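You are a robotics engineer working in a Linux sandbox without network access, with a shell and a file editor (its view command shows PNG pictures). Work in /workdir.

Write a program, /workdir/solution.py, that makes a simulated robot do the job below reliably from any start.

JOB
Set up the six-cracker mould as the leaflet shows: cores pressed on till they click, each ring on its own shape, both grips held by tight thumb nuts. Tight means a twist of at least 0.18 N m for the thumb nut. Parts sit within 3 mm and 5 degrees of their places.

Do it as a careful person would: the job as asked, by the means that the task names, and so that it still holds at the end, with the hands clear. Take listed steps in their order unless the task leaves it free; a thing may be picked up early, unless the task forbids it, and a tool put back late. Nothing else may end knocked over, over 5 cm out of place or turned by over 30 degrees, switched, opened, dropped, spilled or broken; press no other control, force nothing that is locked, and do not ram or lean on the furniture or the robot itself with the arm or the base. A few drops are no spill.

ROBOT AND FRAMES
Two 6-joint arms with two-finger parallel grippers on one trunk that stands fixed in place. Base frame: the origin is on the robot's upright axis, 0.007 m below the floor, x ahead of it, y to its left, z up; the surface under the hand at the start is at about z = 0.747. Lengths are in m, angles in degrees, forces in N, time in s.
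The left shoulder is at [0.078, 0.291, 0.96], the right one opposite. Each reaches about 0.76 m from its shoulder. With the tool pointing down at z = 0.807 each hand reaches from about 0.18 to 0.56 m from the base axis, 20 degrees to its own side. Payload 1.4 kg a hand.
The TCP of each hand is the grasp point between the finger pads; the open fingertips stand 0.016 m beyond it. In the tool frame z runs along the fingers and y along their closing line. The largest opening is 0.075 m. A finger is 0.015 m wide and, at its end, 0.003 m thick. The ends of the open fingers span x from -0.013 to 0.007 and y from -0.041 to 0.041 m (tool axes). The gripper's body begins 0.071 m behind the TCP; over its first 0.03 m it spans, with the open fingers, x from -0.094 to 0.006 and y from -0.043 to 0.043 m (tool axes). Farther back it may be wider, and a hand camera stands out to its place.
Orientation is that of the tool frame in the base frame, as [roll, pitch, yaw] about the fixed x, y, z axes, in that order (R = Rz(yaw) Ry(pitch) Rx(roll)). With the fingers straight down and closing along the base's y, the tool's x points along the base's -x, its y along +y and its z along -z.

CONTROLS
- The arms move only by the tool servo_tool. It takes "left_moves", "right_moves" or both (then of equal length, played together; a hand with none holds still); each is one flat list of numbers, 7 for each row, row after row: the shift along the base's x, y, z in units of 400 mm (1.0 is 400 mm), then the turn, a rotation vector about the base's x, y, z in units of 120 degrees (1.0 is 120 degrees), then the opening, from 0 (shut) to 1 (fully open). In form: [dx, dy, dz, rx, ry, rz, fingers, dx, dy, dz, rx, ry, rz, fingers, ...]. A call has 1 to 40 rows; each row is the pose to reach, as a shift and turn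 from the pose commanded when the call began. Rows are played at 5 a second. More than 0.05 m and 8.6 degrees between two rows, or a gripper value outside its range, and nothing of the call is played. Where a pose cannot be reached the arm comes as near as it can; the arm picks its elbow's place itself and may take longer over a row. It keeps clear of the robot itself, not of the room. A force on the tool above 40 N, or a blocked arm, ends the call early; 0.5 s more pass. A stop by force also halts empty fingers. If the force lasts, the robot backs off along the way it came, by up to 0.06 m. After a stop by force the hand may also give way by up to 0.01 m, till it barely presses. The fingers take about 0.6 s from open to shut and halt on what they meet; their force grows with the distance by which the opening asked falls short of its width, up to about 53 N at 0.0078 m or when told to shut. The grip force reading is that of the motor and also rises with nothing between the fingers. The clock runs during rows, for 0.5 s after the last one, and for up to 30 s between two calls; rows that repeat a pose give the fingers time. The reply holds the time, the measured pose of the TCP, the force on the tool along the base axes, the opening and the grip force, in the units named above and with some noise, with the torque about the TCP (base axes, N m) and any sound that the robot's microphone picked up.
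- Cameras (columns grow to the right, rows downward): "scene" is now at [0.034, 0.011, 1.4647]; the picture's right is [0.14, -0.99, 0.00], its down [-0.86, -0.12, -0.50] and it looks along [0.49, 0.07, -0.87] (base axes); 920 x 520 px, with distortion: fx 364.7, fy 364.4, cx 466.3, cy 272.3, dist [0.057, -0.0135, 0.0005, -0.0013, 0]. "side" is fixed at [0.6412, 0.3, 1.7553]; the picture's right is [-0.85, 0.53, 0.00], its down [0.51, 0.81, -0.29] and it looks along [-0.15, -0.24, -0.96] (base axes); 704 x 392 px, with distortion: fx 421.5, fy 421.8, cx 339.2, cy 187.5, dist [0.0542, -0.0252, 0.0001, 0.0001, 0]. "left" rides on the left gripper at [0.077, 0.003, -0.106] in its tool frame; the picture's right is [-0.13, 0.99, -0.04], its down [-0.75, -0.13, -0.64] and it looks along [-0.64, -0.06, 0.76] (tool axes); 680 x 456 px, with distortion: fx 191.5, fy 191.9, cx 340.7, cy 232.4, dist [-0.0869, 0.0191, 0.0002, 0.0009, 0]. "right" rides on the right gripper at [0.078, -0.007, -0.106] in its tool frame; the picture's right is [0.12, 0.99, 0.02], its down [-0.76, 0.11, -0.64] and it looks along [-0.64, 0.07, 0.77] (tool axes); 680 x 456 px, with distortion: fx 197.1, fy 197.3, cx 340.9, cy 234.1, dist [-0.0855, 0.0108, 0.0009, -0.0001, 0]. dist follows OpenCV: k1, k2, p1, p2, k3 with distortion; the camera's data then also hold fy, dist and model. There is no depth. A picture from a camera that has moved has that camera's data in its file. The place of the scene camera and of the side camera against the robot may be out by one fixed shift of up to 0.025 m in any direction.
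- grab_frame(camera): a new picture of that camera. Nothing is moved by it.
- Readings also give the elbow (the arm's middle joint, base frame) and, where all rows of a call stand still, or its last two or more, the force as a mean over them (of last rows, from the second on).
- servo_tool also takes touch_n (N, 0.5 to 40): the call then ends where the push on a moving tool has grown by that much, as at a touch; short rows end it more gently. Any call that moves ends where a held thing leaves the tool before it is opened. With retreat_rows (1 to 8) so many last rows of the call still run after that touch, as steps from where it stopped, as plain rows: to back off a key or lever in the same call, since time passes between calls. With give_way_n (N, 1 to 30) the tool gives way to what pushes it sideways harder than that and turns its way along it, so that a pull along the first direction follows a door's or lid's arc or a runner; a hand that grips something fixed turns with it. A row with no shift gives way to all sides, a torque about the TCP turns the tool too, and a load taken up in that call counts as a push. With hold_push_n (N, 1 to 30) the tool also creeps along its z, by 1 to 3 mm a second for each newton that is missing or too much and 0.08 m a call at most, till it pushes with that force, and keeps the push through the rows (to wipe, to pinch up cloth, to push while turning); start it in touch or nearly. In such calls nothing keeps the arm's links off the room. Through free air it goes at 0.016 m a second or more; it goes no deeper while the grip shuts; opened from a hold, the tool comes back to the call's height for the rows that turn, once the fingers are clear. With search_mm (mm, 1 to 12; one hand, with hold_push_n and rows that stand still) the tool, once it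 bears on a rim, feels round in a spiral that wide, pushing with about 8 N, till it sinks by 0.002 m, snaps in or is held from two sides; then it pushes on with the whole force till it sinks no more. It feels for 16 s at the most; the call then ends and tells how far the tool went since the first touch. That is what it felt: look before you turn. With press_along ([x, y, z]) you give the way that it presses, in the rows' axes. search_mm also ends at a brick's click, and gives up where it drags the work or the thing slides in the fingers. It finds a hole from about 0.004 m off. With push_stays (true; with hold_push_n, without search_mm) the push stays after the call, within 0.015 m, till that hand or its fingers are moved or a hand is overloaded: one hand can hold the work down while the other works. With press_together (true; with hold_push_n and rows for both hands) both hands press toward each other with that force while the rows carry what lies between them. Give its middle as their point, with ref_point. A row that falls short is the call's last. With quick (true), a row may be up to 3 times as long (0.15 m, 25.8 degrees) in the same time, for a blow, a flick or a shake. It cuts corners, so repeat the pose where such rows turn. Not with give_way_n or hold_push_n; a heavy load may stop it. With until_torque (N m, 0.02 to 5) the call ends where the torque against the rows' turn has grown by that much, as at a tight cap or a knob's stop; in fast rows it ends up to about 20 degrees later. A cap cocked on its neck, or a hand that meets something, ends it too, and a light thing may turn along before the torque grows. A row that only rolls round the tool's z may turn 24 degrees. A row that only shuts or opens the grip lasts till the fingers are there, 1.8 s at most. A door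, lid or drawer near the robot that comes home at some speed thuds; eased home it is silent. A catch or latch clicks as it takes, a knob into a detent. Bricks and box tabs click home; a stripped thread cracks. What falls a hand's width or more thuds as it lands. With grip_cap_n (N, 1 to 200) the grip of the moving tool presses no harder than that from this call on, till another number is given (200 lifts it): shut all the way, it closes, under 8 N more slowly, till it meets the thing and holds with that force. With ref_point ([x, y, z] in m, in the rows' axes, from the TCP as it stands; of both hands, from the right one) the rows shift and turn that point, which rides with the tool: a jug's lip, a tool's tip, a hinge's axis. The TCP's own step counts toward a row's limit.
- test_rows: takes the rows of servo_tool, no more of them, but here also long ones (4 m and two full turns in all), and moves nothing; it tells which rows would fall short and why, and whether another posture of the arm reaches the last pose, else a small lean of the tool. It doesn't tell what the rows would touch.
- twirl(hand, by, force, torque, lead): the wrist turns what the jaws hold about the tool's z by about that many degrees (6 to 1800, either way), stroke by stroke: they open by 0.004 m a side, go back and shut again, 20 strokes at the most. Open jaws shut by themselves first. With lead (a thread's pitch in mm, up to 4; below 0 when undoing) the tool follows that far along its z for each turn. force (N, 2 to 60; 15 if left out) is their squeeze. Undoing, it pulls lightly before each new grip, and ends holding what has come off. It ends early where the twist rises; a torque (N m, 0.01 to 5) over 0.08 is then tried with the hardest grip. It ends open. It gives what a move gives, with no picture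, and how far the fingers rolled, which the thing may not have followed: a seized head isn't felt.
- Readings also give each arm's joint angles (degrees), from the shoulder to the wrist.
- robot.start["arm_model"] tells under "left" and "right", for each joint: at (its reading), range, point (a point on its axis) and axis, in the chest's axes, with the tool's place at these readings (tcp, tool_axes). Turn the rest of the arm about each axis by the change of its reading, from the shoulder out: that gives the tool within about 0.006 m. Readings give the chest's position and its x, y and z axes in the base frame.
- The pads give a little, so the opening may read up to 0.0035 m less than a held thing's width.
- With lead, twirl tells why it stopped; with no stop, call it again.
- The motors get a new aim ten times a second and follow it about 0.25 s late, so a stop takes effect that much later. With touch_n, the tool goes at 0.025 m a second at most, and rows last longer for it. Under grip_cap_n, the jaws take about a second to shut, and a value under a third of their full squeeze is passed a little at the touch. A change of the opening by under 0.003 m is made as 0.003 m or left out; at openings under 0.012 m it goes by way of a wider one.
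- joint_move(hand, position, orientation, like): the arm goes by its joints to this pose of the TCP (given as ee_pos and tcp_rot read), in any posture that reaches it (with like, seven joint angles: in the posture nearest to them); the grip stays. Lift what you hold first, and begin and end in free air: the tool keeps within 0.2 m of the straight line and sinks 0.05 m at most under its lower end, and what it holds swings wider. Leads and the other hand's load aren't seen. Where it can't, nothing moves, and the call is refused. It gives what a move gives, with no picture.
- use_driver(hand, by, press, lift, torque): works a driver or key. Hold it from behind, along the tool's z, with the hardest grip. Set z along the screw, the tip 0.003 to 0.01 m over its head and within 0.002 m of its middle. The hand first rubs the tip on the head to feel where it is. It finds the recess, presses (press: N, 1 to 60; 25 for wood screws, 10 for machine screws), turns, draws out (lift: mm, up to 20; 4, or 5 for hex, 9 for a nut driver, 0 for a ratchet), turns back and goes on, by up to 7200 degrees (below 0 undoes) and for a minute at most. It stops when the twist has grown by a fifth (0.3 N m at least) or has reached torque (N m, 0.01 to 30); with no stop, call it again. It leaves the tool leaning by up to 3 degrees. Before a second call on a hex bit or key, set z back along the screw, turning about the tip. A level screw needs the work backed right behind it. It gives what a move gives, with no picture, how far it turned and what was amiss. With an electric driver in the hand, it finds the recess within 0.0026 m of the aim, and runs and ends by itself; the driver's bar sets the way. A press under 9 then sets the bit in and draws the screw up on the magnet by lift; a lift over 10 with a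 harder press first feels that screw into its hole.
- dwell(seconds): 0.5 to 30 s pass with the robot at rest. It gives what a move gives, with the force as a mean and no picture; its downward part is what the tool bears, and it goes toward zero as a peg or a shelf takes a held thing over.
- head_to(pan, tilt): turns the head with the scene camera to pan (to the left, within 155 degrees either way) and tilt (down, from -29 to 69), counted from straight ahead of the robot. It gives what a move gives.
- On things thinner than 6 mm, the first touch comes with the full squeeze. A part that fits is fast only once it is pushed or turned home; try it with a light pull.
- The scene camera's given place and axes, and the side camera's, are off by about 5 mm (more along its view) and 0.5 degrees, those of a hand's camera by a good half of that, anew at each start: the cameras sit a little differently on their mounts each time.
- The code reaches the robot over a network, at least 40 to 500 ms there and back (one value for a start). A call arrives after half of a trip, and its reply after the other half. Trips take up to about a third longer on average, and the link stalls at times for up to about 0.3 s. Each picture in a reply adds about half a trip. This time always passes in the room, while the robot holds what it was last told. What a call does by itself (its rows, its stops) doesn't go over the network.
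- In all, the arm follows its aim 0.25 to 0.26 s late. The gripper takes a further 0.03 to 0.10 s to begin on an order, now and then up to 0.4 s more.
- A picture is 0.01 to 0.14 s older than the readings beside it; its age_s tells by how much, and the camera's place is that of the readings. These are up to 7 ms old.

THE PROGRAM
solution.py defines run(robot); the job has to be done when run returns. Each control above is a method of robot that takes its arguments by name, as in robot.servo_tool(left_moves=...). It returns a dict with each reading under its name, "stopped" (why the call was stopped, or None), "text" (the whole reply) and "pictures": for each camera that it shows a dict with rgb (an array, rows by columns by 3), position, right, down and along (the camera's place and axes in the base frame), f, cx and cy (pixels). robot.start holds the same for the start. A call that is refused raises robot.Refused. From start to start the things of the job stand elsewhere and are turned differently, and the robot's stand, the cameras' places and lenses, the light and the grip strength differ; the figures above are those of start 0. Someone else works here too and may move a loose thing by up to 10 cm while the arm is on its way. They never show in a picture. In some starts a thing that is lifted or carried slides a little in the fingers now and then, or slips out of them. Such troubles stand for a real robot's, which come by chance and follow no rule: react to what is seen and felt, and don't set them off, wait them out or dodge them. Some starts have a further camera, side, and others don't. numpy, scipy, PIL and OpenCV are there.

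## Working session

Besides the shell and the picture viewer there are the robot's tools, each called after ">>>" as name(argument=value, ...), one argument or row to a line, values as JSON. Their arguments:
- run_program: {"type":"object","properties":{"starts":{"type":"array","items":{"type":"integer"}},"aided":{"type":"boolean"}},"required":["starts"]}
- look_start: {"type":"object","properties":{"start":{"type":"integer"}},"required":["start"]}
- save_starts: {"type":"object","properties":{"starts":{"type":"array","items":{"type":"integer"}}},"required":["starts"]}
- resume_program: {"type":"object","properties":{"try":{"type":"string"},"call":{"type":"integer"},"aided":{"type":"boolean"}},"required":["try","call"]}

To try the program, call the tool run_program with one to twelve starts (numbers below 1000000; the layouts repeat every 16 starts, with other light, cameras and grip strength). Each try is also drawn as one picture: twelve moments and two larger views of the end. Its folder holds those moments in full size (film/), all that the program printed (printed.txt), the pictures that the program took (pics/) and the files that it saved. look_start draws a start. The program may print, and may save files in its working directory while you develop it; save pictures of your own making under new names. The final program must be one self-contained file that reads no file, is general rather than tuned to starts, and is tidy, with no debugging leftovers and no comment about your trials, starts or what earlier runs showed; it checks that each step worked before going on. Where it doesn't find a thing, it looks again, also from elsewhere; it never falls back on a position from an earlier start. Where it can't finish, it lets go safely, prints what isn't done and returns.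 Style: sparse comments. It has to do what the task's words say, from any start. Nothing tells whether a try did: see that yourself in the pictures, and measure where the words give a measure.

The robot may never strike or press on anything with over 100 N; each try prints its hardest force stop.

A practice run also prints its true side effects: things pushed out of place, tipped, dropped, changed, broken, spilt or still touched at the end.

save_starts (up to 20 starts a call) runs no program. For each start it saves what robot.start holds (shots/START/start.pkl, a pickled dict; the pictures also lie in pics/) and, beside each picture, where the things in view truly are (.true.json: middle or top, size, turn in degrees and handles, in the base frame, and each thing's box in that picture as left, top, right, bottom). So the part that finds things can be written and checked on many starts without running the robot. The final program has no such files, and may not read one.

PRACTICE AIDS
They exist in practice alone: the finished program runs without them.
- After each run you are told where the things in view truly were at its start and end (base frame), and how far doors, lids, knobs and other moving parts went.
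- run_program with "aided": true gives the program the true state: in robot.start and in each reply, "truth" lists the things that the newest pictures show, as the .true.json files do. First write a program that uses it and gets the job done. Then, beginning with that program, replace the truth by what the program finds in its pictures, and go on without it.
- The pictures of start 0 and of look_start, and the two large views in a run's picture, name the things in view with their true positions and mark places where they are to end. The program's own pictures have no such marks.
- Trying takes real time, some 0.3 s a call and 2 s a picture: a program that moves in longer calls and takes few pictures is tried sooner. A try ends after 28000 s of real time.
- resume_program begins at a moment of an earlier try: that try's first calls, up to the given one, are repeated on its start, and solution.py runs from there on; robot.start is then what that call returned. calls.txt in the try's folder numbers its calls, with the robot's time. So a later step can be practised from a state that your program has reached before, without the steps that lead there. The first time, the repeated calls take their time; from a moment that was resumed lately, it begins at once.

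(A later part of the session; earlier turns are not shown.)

```bash
cd /workdir && wc -l dev/src/*.py && cat dev/src/j_job.py
```

```text
   164 dev/src/a_geometry.py
   337 dev/src/b_vision.py
   208 dev/src/c_parts.py
   248 dev/src/d_arm.py
    79 dev/src/e_calib.py
   339 dev/src/f_bench.py
   243 dev/src/g_plan.py
   195 dev/src/h_cell.py
   348 dev/src/i_handling.py
   169 dev/src/j_job.py
  2330 total


# ---------------------------------------------------------------- the job

EASY_REACH, LONGEST_DRAW = {"core": 0.595, "nut": 0.56, **dict.fromkeys(SIDES, 0.63)}, 0.135
MOST_SETBACKS, MOST_ROUNDS = 8, 40


class Job(Worker):
    """Decides what to do next."""

    busy = None

    def wanted_draw(self):
        """How far the board has to be drawn up to bring the seats and the rings within easy reach."""
        bench = self.bench
        places = [(seat.kind, apply(bench.plate, seat.place[:3, 3])) for seat in bench.seats if seat.small]
        places += [(part.kind, part.middle) for part in bench.loose if part.kind in SIDES]
        for draw in np.arange(0, LONGEST_DRAW, 0.005):
            if all(min(arm.distance(X - draw * bench.plate[:3, 0]) for arm in self.hands) < EASY_REACH[kind] for kind, X in places):
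                return draw
        return LONGEST_DRAW

    def deliver(self, part, seats, shunned=None):
        """Brings a part into one of the seats by as many moves as that needs; with no seats, just out of the way."""
        self.busy = part
        for _ in range(5):
            if not part.inspected:
                self.inspect(part)
            planner = Planner(self.bench, self.hands, part, shunned)
            move = planner.to_seat(seats) if part.upright and not self.bench.over_plate(part.middle) else NO_MOVE
            if move.cost > 3:
                detour = planner.to_spot(seats)
                move = cheapest([move, detour._replace(cost=detour.cost + 1.5)])
            note('MOVE', self.robot.n, part.kind, mm(part.middle), 'tilt %.0f' % deg(tilt_of(part.T)), 'cost %.1f' % move.cost, move.cost < np.inf and (move.arm.name, int(round(deg(move.lean))), int(deg(azimuth_of(move.pick))), str(move.seat), mm(move.place[:3, 3]).tolist(), int(deg(azimuth_of(move.place))), int(180 - deg(tilt_of(move.place)))))  # dev
            if move.cost == np.inf:
                return False
            self.take(move)
            if move.seat:
                self.put_in(move)
                return True
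            self.set_down(move.arm, move.place)
            if not seats:
                return True
        raise Trouble(f"a {part} does not get to its place")

    def make_room(self, part):
        """Moves one of a part's neighbours away from it; tells whether there was one that could be moved."""
        others = sorted((other for other in self.bench.loose if other is not part), key=lambda other: other.distance(part.middle))
        return any(self.deliver(other, [], part) for other in others if other.distance(part.middle) < part.half_width + 0.04)

    def beyond_reach(self, part):
        return part.kind in SIDES and all(arm.distance(part.middle) > 0.6 and arm.spare(grasps(part, part.T, LEANS)).max() < rad(3)
                                          for arm in self.hands)

    def draw_board(self, draw):
        """Secures a part that might fall off the table or stay behind out of reach; once there is none, draws the board up."""
        bench = self.bench
        parts = [part for part in bench.loose if bench.on_brink(part.middle, part.lying)]
        ahead = [part for part in parts if bench.inset(part.middle) < 0]
        parts = sorted((part for part in parts if part in ahead or part.failures < 3), key=lambda p: (p.failures, bench.inset(p.middle)))
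        if any(self.deliver(part, []) for part in parts) or any(map(self.make_room, parts)):
            return
        if ahead:
            raise Trouble(f"a {ahead[0]} lies in the board's way")
        astride = [part for part in bench.loose if -part.half_width < bench.inset(part.middle) < 0.003 and part.failures < 3]
        if not any(self.rake(part) for part in astride if self.beyond_reach(part)):
            self.slide_board(bench.drawn - draw)

    def free(self, part):
        """Does something about a part that cannot be taken as it lies; tells whether there was anything to do."""
        arm, self.busy = self.nearest_hand(part.middle), part
        if self.beyond_reach(part):
            return self.rake(part)
        if part.verified:
            return self.make_room(part) or part.kind in SIDES and self.rake(part)
        self.locate(part, [self.look_at(arm, part.middle, height=0.08)], 0.025)
        return True

    def advance(self, step):
        """Does one thing towards a step of the leaflet."""
        bench = self.bench
        for seat in step:
            if seat.part and not seat.finished:
                self.busy = seat.part
                return self.tighten(seat) if seat.kind == "nut" else self.press_again(seat)
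        seats = [seat for seat in step if not seat.part]
        parts = [part for part in bench.loose if any(seat.kind == part.kind for seat in seats)]
        parts.sort(key=lambda p: (p.failures - 3 * bench.over_plate(p.middle), not bench.on_brink(p.middle, p.lying), p.lying,
                                  self.nearest_hand(p.middle).distance(p.middle)))
        if any(self.deliver(part, [seat for seat in seats if seat.kind == part.kind]) for part in parts) or any(map(self.free, parts)):
            return None
        bench.phantoms = []
        self.sweep()
        raise Trouble(f"no part for the {seats[0]} can be had")

    def attempt(self, action, *arguments):
        """Tries an action and tells whether it worked; after a failure the hands are brought clear."""
        self.busy = None
        try:
            action(*arguments)
        except (Trouble, self.robot.Refused) as trouble:
            note('TROUBLE', self.robot.n, trouble, [f.name for f in _tb.extract_tb(trouble.__traceback__)][1:])  # dev
            self.setbacks += 1
            if self.busy:
                self.busy.failures += 1
            if self.setbacks > MOST_SETBACKS:
                raise
            print(f"Trying again: {trouble}")
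            self.attempt(self.recover)
            return False
        return True

    def insist(self, action):
        while not self.attempt(action):
            continue
        self.setbacks = 0

    def work(self, until, action, argument):
        """Looks the bench over and does one more thing, until the goal is met."""
        for _ in range(MOST_ROUNDS):
            if until():
                return
            self.attempt(self.survey)
            save(self, ' '.join(str(int(sum(s.done for s in st))) for st in self.bench.steps))  # dev
            if self.attempt(action, argument):
                self.setbacks = 0
        raise Trouble("the work makes no headway")

    def put_back(self):
        self.survey()
        if self.bench.drawn > 0.025:
            self.slide_board(self.bench.drawn - 0.005)
            self.survey()
        note('drawn at end', mm(self.bench.drawn))  # dev
        if self.bench.drawn > 0.035:
            raise Trouble("the board is not back in its place")

    def prepare(self):
        self.insist(self.get_bearings)
        self.attempt(self.survey)

    def assemble(self):
        bench, draw = self.bench, self.wanted_draw()
        note('k %.3f draw %.3f' % (bench.k, draw), 'board', mm(bench.board_half), 'strip', mm(bench.strip))  # dev
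        if bench.drawn > 0.02: draw = 0  # dev
        if len(self.hands) > 1:
            self.work(lambda: bench.drawn > draw - 0.028, self.draw_board, draw)
        for step in bench.steps:
            if bench.steps.index(step) < self.skip: continue  # dev
            self.work(lambda: all(seat.finished for seat in step), self.advance, step)
        self.insist(self.put_back)

    def withdraw(self):
        for action in (self.recover, self.overview):
            with contextlib.suppress(Trouble, self.robot.Refused):
                action()


def run(robot):
    job = Job(robot)
    try:
        job.prepare()
        job.assemble()
    except (Trouble, robot.Refused) as trouble:
        print(f"Stopping: {trouble}")
        job.withdraw()
    undone = [str(seat) for seat in (job.bench.seats if job.bench else sum(leaflet_steps(1), [])) if not seat.done]
    print("Not done: " + ", ".join(undone) if undone else "The mould is set up.")
```

```bash
cd /workdir && cat dev/build.py && grep -n "ConvexHull" -r dev/*.py dev/src | head && sed -n 1,60p dev/src/a_geometry.py
```

```text
import glob,sys,os
src=''.join(open(f).read() for f in sorted(glob.glob('/workdir/dev/src/*.py')))
open('/workdir/dev/prog.py','w').write(src+'\ndef note(*a): pass\ndef mm(x): return (np.array(x)*1e3).round(1)\ndef snap(*a,**k): pass\n')
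if len(sys.argv)>1:
    if sys.argv[1]=='final': open('/workdir/solution.py','w').write(''.join(l for l in src.splitlines(True) if not l.rstrip().endswith('# dev')))
    else: open('/workdir/solution.py','w').write(src+'\n\n'+open('/workdir/dev/hooks.py').read()+'\n\n'+open(f'/workdir/dev/exp/{sys.argv[1]}.py').read().replace('@ARG',(sys.argv+[''])[2]))
dev/prog.py:12:from scipy.spatial import ConvexHull
dev/src/a_geometry.py:12:from scipy.spatial import ConvexHull
"""Sets up the six-cracker mould: cores, rings, grips and thumb nuts, in the leaflet's order."""
import contextlib
import functools
import itertools
from collections import namedtuple

import cv2
import numpy as np
from scipy.linalg import block_diag
from scipy.ndimage import gaussian_filter1d
from scipy.optimize import least_squares
from scipy.spatial import ConvexHull
from scipy.spatial.transform import Rotation

rad, deg, norm = np.radians, np.degrees, np.linalg.norm
UP = np.array([0.0, 0.0, 1.0])


class Trouble(Exception):
    """A step did not work; it may be tried again."""


# ---------------------------------------------------------------- poses

def rot_about(axis, a):
    R, i, j = np.zeros(np.shape(a) + (3, 3)), (axis + 1) % 3, (axis + 2) % 3
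    c, s = np.cos(a), np.sin(a)
    R[..., axis, axis], R[..., i, i], R[..., j, j], R[..., j, i], R[..., i, j] = 1, c, c, s, -s
    return R


rot_x, rot_y, rot_z = (functools.partial(rot_about, axis) for axis in range(3))


def rot(vector):
    return cv2.Rodrigues(np.array(vector, float))[0]


def rotvec(R):
    return Rotation.from_matrix(R).as_rotvec()


def pose(p=(0, 0, 0), R=np.eye(3)):
    T = np.zeros(np.broadcast_shapes(np.shape(p)[:-1], R.shape[:-2]) + (4, 4))
    T[..., :3, :3], T[..., :3, 3], T[..., 3, 3] = R, p, 1
    return T


def inv(T):
    return pose(-T[:3, :3].T @ T[:3, 3], T[:3, :3].T)


def apply(T, X):
    return np.asarray(X, float) @ np.swapaxes(T[..., :3, :3], -1, -2) + (T[:3, 3] if T.ndim == 2 else T[..., None, :3, 3])


def shifted(T, d):
    return pose(T[..., :3, 3] + d, T[..., :3, :3])
```

```bash
cd /workdir && sed -n 60,170p dev/src/a_geometry.py && cat dev/src/b_vision.py
```

```text
def wrap(a, period=2 * np.pi):
    return (a + period / 2) % period - period / 2


def heading(a):
    return rot_z(a)[..., 0]


def mesh(*axes):
    return [values.ravel() for values in np.meshgrid(*axes)]


def angle_of(v):
    return np.arctan2(v[1], v[0])


def yaw_of(T):
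    return angle_of(T[:, 0])


def tilt_of(T):
    return np.arccos(np.clip(T[2, 2], -1, 1))


PINCH = np.array([0.001, 0, 0.008])


def hand_pose(point, azimuth, lean, roll=0.0):
    """The hand that pinches at a point: fingers leaning towards the azimuth, camera behind them. Takes arrays."""
    angles = np.stack(np.broadcast_arrays(azimuth, np.pi - lean, roll), -1)
    R = Rotation.from_euler("ZYZ", angles.reshape(-1, 3)).as_matrix().reshape(angles.shape + (3,))
    return pose(point - R @ PINCH, R)


def azimuth_of(T):
    return angle_of(T[:, 1]) - np.pi / 2


# ---------------------------------------------------------------- arm kinematics

JOINT_MIN = rad([-120, -45, 24, -87, -87, -117])
JOINT_MAX = rad([120, 115, 160, 87, 87, 117])
UPPER_ARM, FOREARM, WRIST = 0.264, np.array([-0.06, 0, 0.245]), 0.074
TOOL = np.array([0.044, 0, 0.1663])


TRUNK_CORNER = np.array([0.135, 0.402, 0.834])


def arm_root(side):
    return np.array([0.06, -0.3 * side, 0.96])


def chain(side, q):
    """Tool pose, and the axis and a point of each joint, for one or many postures."""
    q = np.moveaxis(q, -1, 0)
    R = rot_z(side * q[0])
    points = [arm_root(side)]
    axes = [side * UP] + [R[..., 1]] * 3
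    for link, angle in (([0.02, 0, 0], q[1]), ([0, 0, UPPER_ARM], q[2]), (FOREARM, q[3])):
        points.append(points[-1] + R @ link)
        R = R @ rot_y(angle)
    points += [points[-1] + WRIST * R[..., 2]] * 2
    axes.append(side * R[..., 0])
    R = R @ rot_x(side * q[4])
    axes.append(side * R[..., 2])
    R = R @ rot_z(side * q[5])
    return pose(points[-1] + R @ TOOL, R), axes, points


def forward(side, q):
    return chain(side, q)[0]


def jacobian(side, q, point):
    _, axes, points = chain(side, q)
    return np.hstack([np.cross(axes, point - points), axes]).T


def body_clearance(side, q, opening):
    """How much nearer the robot would let the hand, taken as a few balls, come to its trunk or its shoulder."""
    balls = np.array([(x, s * y, z, r) for s in (-1, 1) for x, y, z, r in (
        (0.084, 0.007, -0.137, 0.024), (-0.008, 0.004 + opening / 2, -0.027, 0.036), (-0.071, 0, -0.08, 0.046), (-0.011, 0.029, -0.088, 0.033))])
    X = apply(forward(side, q), balls[:, :3])
    trunk, off = np.maximum(abs(X) - TRUNK_CORNER - [0.017, 0.02, 0.037], 0), X - arm_root(side)
    shoulder = np.hypot(np.maximum(norm(off[..., :2], axis=-1) - 0.049, 0), np.maximum(off[..., 2] - 0.063, 0))
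    return (np.minimum(norm(trunk, axis=-1), shoulder) - balls[:, 3]).min(-1)


def inverse(side, T):
    """Elbow-up joint angles for one or many tool poses; NaN where a pose is too far."""
    x, y, z = np.moveaxis(T[..., :3, 3] - T[..., :3, :3] @ TOOL - arm_root(side), -1, 0)
    base = np.arctan2(y, x)
    c, s = np.cos(base)[..., None], np.sin(base)[..., None]
    ahead, across = c * T[..., 0, :3] + s * T[..., 1, :3], c * T[..., 1, :3] - s * T[..., 0, :3]
    pitch = np.arctan2(ahead[..., 2], T[..., 2, 2]) % (2 * np.pi)
    r, z = np.hypot(x, y) - 0.02 - WRIST * np.sin(pitch), z - WRIST * np.cos(pitch)
    fore = norm(FOREARM)
    c = (r * r + z * z - UPPER_ARM ** 2 - fore ** 2) / (2 * UPPER_ARM * fore)
    bend = np.arccos(np.where(abs(c) <= 1, c, np.nan))
    shoulder = np.arctan2(r, z) - np.arctan2(fore * np.sin(bend), UPPER_ARM + fore * c)
    elbow = bend + np.arctan2(-FOREARM[0], FOREARM[2])
    return np.stack([side * base, shoulder, elbow, pitch - shoulder - elbow, -side * np.arcsin(np.clip(across[..., 2], -1, 1)),
                     side * np.arctan2(across[..., 0], across[..., 1])], -1)


# ---------------------------------------------------------------- shapes

class Prism:
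    """Upright prism over a convex outline. It is hollow if it has a wall, and its top edge may be bevelled."""

    def __init__(self, colour, sides, width, low, high, wall=0.0, length=None, centre=(0, 0), turn=0.0, bevel=0.0):
        self.colour, self.low, self.high, self.wall = colour, low, high, wall
        angles = turn + 2 * np.pi * np.arange(sides) / sides
        self.normals = n = np.c_[np.cos(angles), np.sin(angles), np.zeros(sides)]
        half = np.full(sides, width / 2)
        half[1::2] = (length or width) / 2
        self.offsets = half + n[:, :2] @ centre
        self.centre = np.array([*centre, (low + high) / 2])
        profile = [(0, low), (0, high - bevel)] + [(bevel, high)] * bool(bevel) + [(wall, high), (wall, low)] * bool(wall)
        self.rims = [self.corners(self.offsets - inset) + z * UP for inset, z in profile]
        self.faces = [-UP, n] + [n + UP] * bool(bevel) + [UP] + [-n, -UP] * bool(wall)
        self.points = np.vstack([self.rims[0], self.rims[0] + (high - low) * UP])
        self.radius = norm(self.points - self.centre, axis=1).max()

    def filled(self, d=(0, 0, 0)):
        return Prism(self.colour, len(self.normals), 2 * self.offsets[0], self.low + d[2], self.high + d[2], 0.0,
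                     2 * self.offsets[1], d[:2], angle_of(self.normals[0]))

    def corners(self, offsets):
        a, b = np.roll(self.normals, 1, 0), self.normals
        da, db = np.roll(offsets, 1), offsets
        det = a[:, 0] * b[:, 1] - a[:, 1] * b[:, 0]
        return np.c_[(da * b[:, 1] - db * a[:, 1]) / det, (db * a[:, 0] - da * b[:, 0]) / det, 0 * det]

    def silhouette(self, eye, step):
        """Points along the outline seen from eye, and the outward direction across the line of sight."""
        foot, n = self.rims[0], self.normals
        facing = n @ eye > self.offsets
        edge = (facing != np.roll(facing, 1)) & (self.high > self.low)
        starts, ends, outs = [foot[edge]], [self.rims[1][edge]], [(n + np.roll(n, 1, 0))[edge]]
        for rim, face, next_face in zip(self.rims, self.faces, self.faces[1:]):
            edge = ((eye - rim) * face).sum(1) * ((eye - rim) * next_face).sum(1) < 0
            starts.append(rim[edge])
            ends.append(np.roll(rim, -1, 0)[edge])
            outs.append((face + next_face)[edge])
        starts, runs, outs = np.vstack(starts), np.vstack(ends) - np.vstack(starts), np.vstack(outs)
        lengths = norm(np.cross(runs, starts - eye), axis=1) / norm(starts - eye, axis=1) + 1e-9
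        total = np.cumsum(lengths)
        s = np.arange(step / 2, total[-1], step)
        i = np.searchsorted(total, s)
        X = starts[i] + runs[i] * (1 - (total[i] - s) / lengths[i])[:, None]
        out = np.cross(runs[i], X - eye)
        return X, out * (np.sign((out * outs[i]).sum(1)) / norm(out, axis=1))[:, None]

    def hit(self, eye, X):
        """Where the rays from eye through X first meet the prism: 1 at X, infinite for a miss."""
        def span(normals, offsets):
            rate = (X - eye) @ normals.T + 1e-15
            t = (offsets - normals @ eye) / rate
            return np.where(rate < 0, t, -np.inf).max(1), np.where(rate > 0, t, np.inf).min(1)

        first, last = span(np.vstack([self.normals, UP, -UP]), np.r_[self.offsets, self.high, -self.low])
        if self.wall:
            enter, leave = span(self.normals, self.offsets - self.wall)
            first = np.where((enter < first) & (first < leave), leave, first)
        return np.where((first <= last) & (first > 0), first, np.inf)


# ---------------------------------------------------------------- pictures

# Each colour is a stretch in (red against green, yellow against blue), as logarithms.
COLOURS = {
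    "white": [(0.0, 0.0), (0.02, 0.06)],
    "board": [(0.22, 0.45), (0.28, 0.62)],
    "table": [(-0.30, -0.25), (-0.35, -0.60)],
    "green": [(-0.35, 0.25), (-0.55, 0.65)],
    "pink": [(0.45, -0.05), (1.00, -0.10)],
    "yellow": [(0.12, 1.00), (0.30, 1.50)],
    "brown": [(0.62, 0.45), (0.85, 0.75)],
}
GROUNDS = ("white", "board", "table")
CHROMA_STEP, CHROMA_BINS = 0.025, 160
GAMMA = 1.3
SWELL = 4.0


def chroma(rgb, white):
    L = np.log(rgb / white + 8)
    return np.stack([L[..., 0] - L[..., 1], (L[..., 0] + L[..., 1]) / 2 - L[..., 2]], -1)


class Palette:
    """What the colours of the job look like to one camera."""

    def __init__(self):
        self.white = np.ones(3, np.float32)
        self.colours = {name: np.array(ends) for name, ends in COLOURS.items()}
        self.update()

    def update(self):
        axis = (np.arange(CHROMA_BINS) - CHROMA_BINS / 2 + 0.5) * CHROMA_STEP
        grid = np.stack(np.meshgrid(axis, axis, indexing="ij"), -1)
        far = {}
        for name, shades in self.colours.items():
            for a, b in zip(shades, shades[1:]):
                t = np.clip((grid - a) @ (b - a) / ((b - a) @ (b - a) + 1e-9), 0, 1)
                far[name] = np.minimum(far.get(name, np.inf), norm((grid - a - t[..., None] * (b - a)) * [1.4, 1], axis=-1))
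        self.tables = {}
        for name, own in far.items():
            other = np.min([d * (1 if n in GROUNDS else 2) for n, d in far.items() if n != name], 0)
            self.tables[name] = np.clip(0.5 + 1.2 * (other - own) / (other + own + 1e-6), 0, 1).astype(np.float32).ravel()
        # White in the shade takes on much of the colour round it.
        tinge = np.max([grid @ c.mean(0) / norm(c.mean(0)) ** 2 for name, c in self.colours.items() if name != "white"], 0)
        self.tables["white"] = np.clip(1.3 - 1.2 * tinge, 0, 1).astype(np.float32).ravel()


class View:
    """A picture and the pose of its camera. Pixels that the robot itself hides are blind."""

    def __init__(self, picture, T, palette):
        self.rgb = np.asarray(picture["rgb"], np.float32)
        self.T, self.palette = T, palette
        self.focal = np.array([picture["f"], picture.get("fy", picture["f"])])
        self.middle = np.array([picture["cx"], picture["cy"]])
        self.dist = np.array(picture.get("dist", np.zeros(5)), float)
        self.blind = np.zeros(self.rgb.shape[:2], np.float32)
        self.maps, self.bins = {}, None

    @property
    def eye(self):
        return self.T[:3, 3]

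    def project(self, X):
        c = (X - self.eye) @ self.T[:3, :3]
        depth = np.maximum(c[..., 2], 1e-4)
        x, y = c[..., 0] / depth, c[..., 1] / depth
        k1, k2, p1, p2, k3 = self.dist
        r = np.minimum(x * x + y * y, 6.0)
        g = 1 + r * (k1 + r * (k2 + r * k3))
        u = np.stack([x * g + 2 * p1 * x * y + p2 * (r + 2 * x * x), y * g + 2 * p2 * x * y + p1 * (r + 2 * y * y)], -1)
        return np.where((r < 6)[..., None], u, 9 * u / norm(u + 1e-9, axis=-1, keepdims=True)) * self.focal + self.middle

    def on_level(self, pixels, z):
        """The points at height z that these pixels show."""
        u = (np.array(pixels, float).reshape(-1, 1, 2) - self.middle) / self.focal
        rays = np.c_[cv2.undistortPoints(u, np.eye(3), self.dist)[:, 0], np.ones(len(u))] @ self.T[:3, :3].T
        return self.eye + rays * ((z - self.eye[2]) / np.minimum(rays[:, 2], -0.02))[:, None]

    def pixel_size(self, point):
        return norm(point - self.eye) / self.focal[0]

    def sample(self, image, pixels, outside=0.0):
        if not pixels.size:
            return np.zeros(pixels.shape[:-1] + image.shape[2:], np.float32)
        grid = pixels.astype(np.float32).reshape(-1, pixels.shape[-2], 2)
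        values = cv2.remap(image, grid, None, cv2.INTER_LINEAR, borderValue=outside)
        return values.reshape(pixels.shape[:-1] + image.shape[2:])

    def sees(self, pixels):
        return self.sample(self.blind, pixels, 1.0) < 0.01

    def likeness(self, colour):
        """For each pixel, from 0 to 1, how much it has that colour."""
        if self.bins is None:
            cell = np.clip(chroma(self.rgb, self.palette.white) / CHROMA_STEP + CHROMA_BINS / 2, 0, CHROMA_BINS - 1)
            self.bins = cell[..., 0].astype(int) * CHROMA_BINS + cell[..., 1].astype(int)
        if colour not in self.maps:
            self.maps[colour] = self.palette.tables[colour][self.bins]
            if colour == "white":
                self.maps[colour] *= np.clip(self.rgb[..., 1] / 20 - 1, 0, 1)
        return self.maps[colour]

    def repaint(self):
        self.maps, self.bins = {}, None

    def mask(self, X, margin):
        """The pixels that a convex body ahead of the camera covers."""
        hull = cv2.convexHull(self.project(X).round().astype(np.int32))
        image = cv2.fillConvexPoly(np.zeros(self.blind.shape, np.uint8), hull, 1)
        return cv2.polylines(image, [hull], True, 1, 2 * margin) > 0

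    def cover(self, X, margin):
        """The same for a body that may reach behind the camera."""
        def ahead(points):
            local = (points - self.eye) @ self.T[:3, :3]
            return points[2.3 * local[:, 2] > norm(local[:, :2], axis=1)]

        if len(ahead(X)) < len(X):
            X = ahead(np.linspace(X[:, None], X[None], 9).reshape(-1, 3))
        return self.mask(X, margin) if len(X) >= 3 else np.zeros(self.blind.shape, bool)

    def hide(self, X, margin):
        self.blind[self.cover(X, margin)] = 1

    def blobs(self, colour, least):
        count, _, stats, centres = cv2.connectedComponentsWithStats(
            ((self.likeness(colour) > 0.5) & (self.blind == 0)).astype(np.uint8))
        keep = [i for i in range(1, count) if stats[i, cv2.CC_STAT_AREA] >= least]
        return centres[keep], stats[keep, cv2.CC_STAT_AREA]


# ---------------------------------------------------------------- fitting shapes to pictures

def outline(view, shape, T, others=(), gap=2.5):
    """The visible outline of a shape at pose T: points and directions in its own frame, and colours."""
    eye = apply(inv(T), view.eye)
    parts = []
    for prism in shape:
        size = view.pixel_size(apply(T, prism.centre))
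        X, out = prism.silhouette(eye, max(gap * size, min(prism.radius / 12, 0.006)))
        if prism.wall:
            keep = np.isinf(prism.hit(eye, X + 1.5 * size * out))
            X, out = X[keep], out[keep]
        parts.append((X, out * size, np.full(len(X), prism.colour, object), np.full(len(X), id(prism))))
    X, out, colours, owners = (np.concatenate(p) for p in zip(*parts))
    world = apply(T, X - out)
    sight = world - view.eye
    keep = np.ones(len(X), bool)
    for other, place in [(shape, T), *others]:
        local, local_eye = apply(inv(place), world), apply(inv(place), view.eye)
        for prism in other:
            near = norm(np.cross(apply(place, prism.centre) - view.eye, sight), axis=1) < prism.radius * norm(sight, axis=1)
            near &= owners != id(prism)
            if near.any():
                keep[near] &= prism.hit(local_eye, local[near]) > 1
    return X[keep], out[keep], colours[keep]


def contrast(view, edge, T, shifts=np.zeros((1, 3)), depth=1.5):
    """How well an outline parts its colour from the rest, for each shift; and the share that is in view."""
    X, out, colours = edge
    total, seen = np.zeros(len(shifts)), np.zeros(len(shifts))
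    for colour in set(colours):
        own = colours == colour
        inner, outer = (view.project(apply(T, X[own] + s * depth * out[own]) + shifts[:, None]) for s in (-1, 1))
        visible = view.sees(inner) & view.sees(outer)
        like = view.likeness(colour)
        total += ((view.sample(like, inner) - view.sample(like, outer)) * visible).sum(1)
        seen += visible.sum(1)
    return total / np.maximum(seen, 0.5 * len(X) + 1), seen / (len(X) + 1e-9)


def crispness(view, edge, T):
    """The share of an outline along which the picture has an edge of whatever colours."""
    X, out, _ = edge
    at = view.project(apply(T, X + np.array([-5, -2, 2, 5])[:, None, None] * out))
    light = np.log(view.sample(view.rgb, at) + 8)[:, view.sees(at).all(0)]
    within, across, beyond = norm(np.diff(gaussian_filter1d(light, 1.5, axis=1), axis=0), axis=2)
    return (across > 1.5 * np.maximum(within, beyond) + 0.03).sum() / (len(across) + 5)


def disc(radius, step, heights=(0,)):
    axis = np.arange(-np.ceil(radius / step), np.ceil(radius / step) + 1) * step
    return np.array([(x, y, z) for x in axis for y in axis for z in heights if np.hypot(x, y) <= radius + step / 2])


def search(views, shape, poses, radius, others=()):
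    """These poses, each at its best shift of up to radius, the best first."""
    size = views[0].pixel_size(poses[0][:3, 3])
    step = max(1.5 * size, radius / 10)
    shifts = disc(radius, step, (0, -0.002, 0.002, -0.004, 0.004) if len(views) > 1 else (0,))
    found = []
    for T in poses:
        scores = np.mean([contrast(v, outline(v, shape, T, others, 4), T, shifts, max(1.5, 0.8 * step / size))[0] for v in views], 0)
        found.append((scores.max(), shifted(T, shifts[scores.argmax()])))
    return sorted(found, key=lambda f: -f[0])


def find_edges(view, edge, T, reach):
    """Looks for the true edge across each point of an outline, up to reach pixels away."""
    X, out, colours = edge
    at = view.project(apply(T, X))
    along = view.project(apply(T, X + 0.1 * np.cross(out, (X - apply(inv(T), view.eye))) / norm(T[:3, 3] - view.eye))) - at
    across = np.c_[along[:, 1], -along[:, 0]] / (norm(along, axis=1, keepdims=True) + 1e-12)
    across *= np.sign(((view.project(apply(T, X + out)) - at) * across).sum(1))[:, None]
    steps = np.arange(-reach - 5, reach + 5.1, 0.5)
    lines = at[:, None] + steps[:, None] * across[:, None]
    like = np.zeros(lines.shape[:2])
    for colour in set(colours):
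        like[colours == colour] = view.sample(view.likeness(colour), lines[colours == colour])
    sums = np.cumsum(like, 1)
    middle = np.arange(10, len(steps) - 10)
    drop = (sums[:, middle - 1] - sums[:, middle - 6] - sums[:, middle + 5] + sums[:, middle]) / 5
    best = (drop * (1 - 0.3 * (steps[middle] / reach) ** 2)).argmax(1)
    rows = np.arange(len(X))
    near = middle[best][:, None] + np.arange(-10, 11)
    window = lines[rows[:, None], near]
    rgb = view.sample(view.rgb, window) ** GAMMA * 255 ** (1 - GAMMA)

    # The edge is placed by the part of the inner colour that shading of the outer one cannot produce.
    inner, outer = rgb[:, 4:7].mean(1), rgb[:, -6:-2].mean(1) + 1
    shade = outer / norm(outer, axis=1, keepdims=True)
    brighter = ((inner - outer) * shade).sum(1, keepdims=True) * shade
    hue = inner - outer - brighter
    signal = hue + brighter / (1 + (norm(hue, axis=1, keepdims=True) / 6) ** 4)
    slope = -gaussian_filter1d(np.einsum("nsc,nc->ns", rgb, signal), 1.6, order=1, mode="nearest")
    peak = slope[:, 6:-6].argmax(1) + 6
    before, top, after = (slope[rows, peak + i] for i in (-1, 0, 1))
    where = steps[near[rows, peak]] + 0.25 * (after - before) / np.maximum(2 * top - before - after, 1e-6)
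    good = (drop[rows, best] > 0.35) & view.sees(window[:, 6:-6]).all(1) & (top >= np.maximum(before, after))
    return X[good], (at + where[:, None] * across)[good], across[good]


def twisted(T, d):
    return pose(T[:3, 3] + d[:3], rot(d[3:]) @ T[:3, :3])


def difference(A, B):
    return np.r_[A[:3, 3] - B[:3, 3], rotvec(A[:3, :3] @ B[:3, :3].T)]


class Fit:
    """Pose of a shape fitted to the edges in some views, held near T by sigma (shifts, then turns, in these axes).

    Blur and shade move all edges in or out alike; that swell is fitted too, so that it does not pass for distance."""

    def __init__(self, views, shape, T, sigma, others=(), reaches=(5, 3, 2), axes=np.eye(3)):
        scaled = np.kron(np.eye(2), axes) / sigma
        prior, stiffness, swell = T, block_diag(scaled @ scaled.T, SWELL), 0.0
        for reach in reaches:
            edges = [outline(view, shape, T, others) for view in views]
            marks = [find_edges(view, edge, T, reach) for view, edge in zip(views, edges)]

            def misses(P):
                return swell + np.concatenate([((v.project(apply(P, X)) - at) * n).sum(1) for v, (X, at, n) in zip(views, marks)])

            for _ in range(3):
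                miss = misses(T)
                J = np.stack([(misses(twisted(T, 1e-5 * d)) - miss) / 1e-5 for d in np.eye(6)] + [np.ones(len(miss))], 1)
                weight = 1 / (1 + (miss / (0.25 * reach)) ** 2) / (0.5 * reach) ** 2
                normal = J.T @ (J * weight[:, None])
                step = -np.linalg.solve(normal + stiffness, J.T @ (weight * miss) + stiffness @ np.r_[difference(T, prior), swell])
                T, swell = twisted(T, step[:6]), swell + step[6]
        self.T, self.information = T, normal[:6, :6]
        self.swell = swell  # dev
        self.count = int((abs(miss) < 0.8).sum())
        self.share = self.count / (sum(len(edge[0]) for edge in edges) + 1e-9)
        scores, seen = np.array([contrast(v, edge, T) for v, edge in zip(views, edges)])[..., 0].T
        self.found = self.share / (seen.mean() + 1e-9)
        self.merit = min((scores.mean() + self.share / max(seen.mean(), 0.5)) / 2, 0.15 + scores[seen > 0.4].min(initial=1))
```

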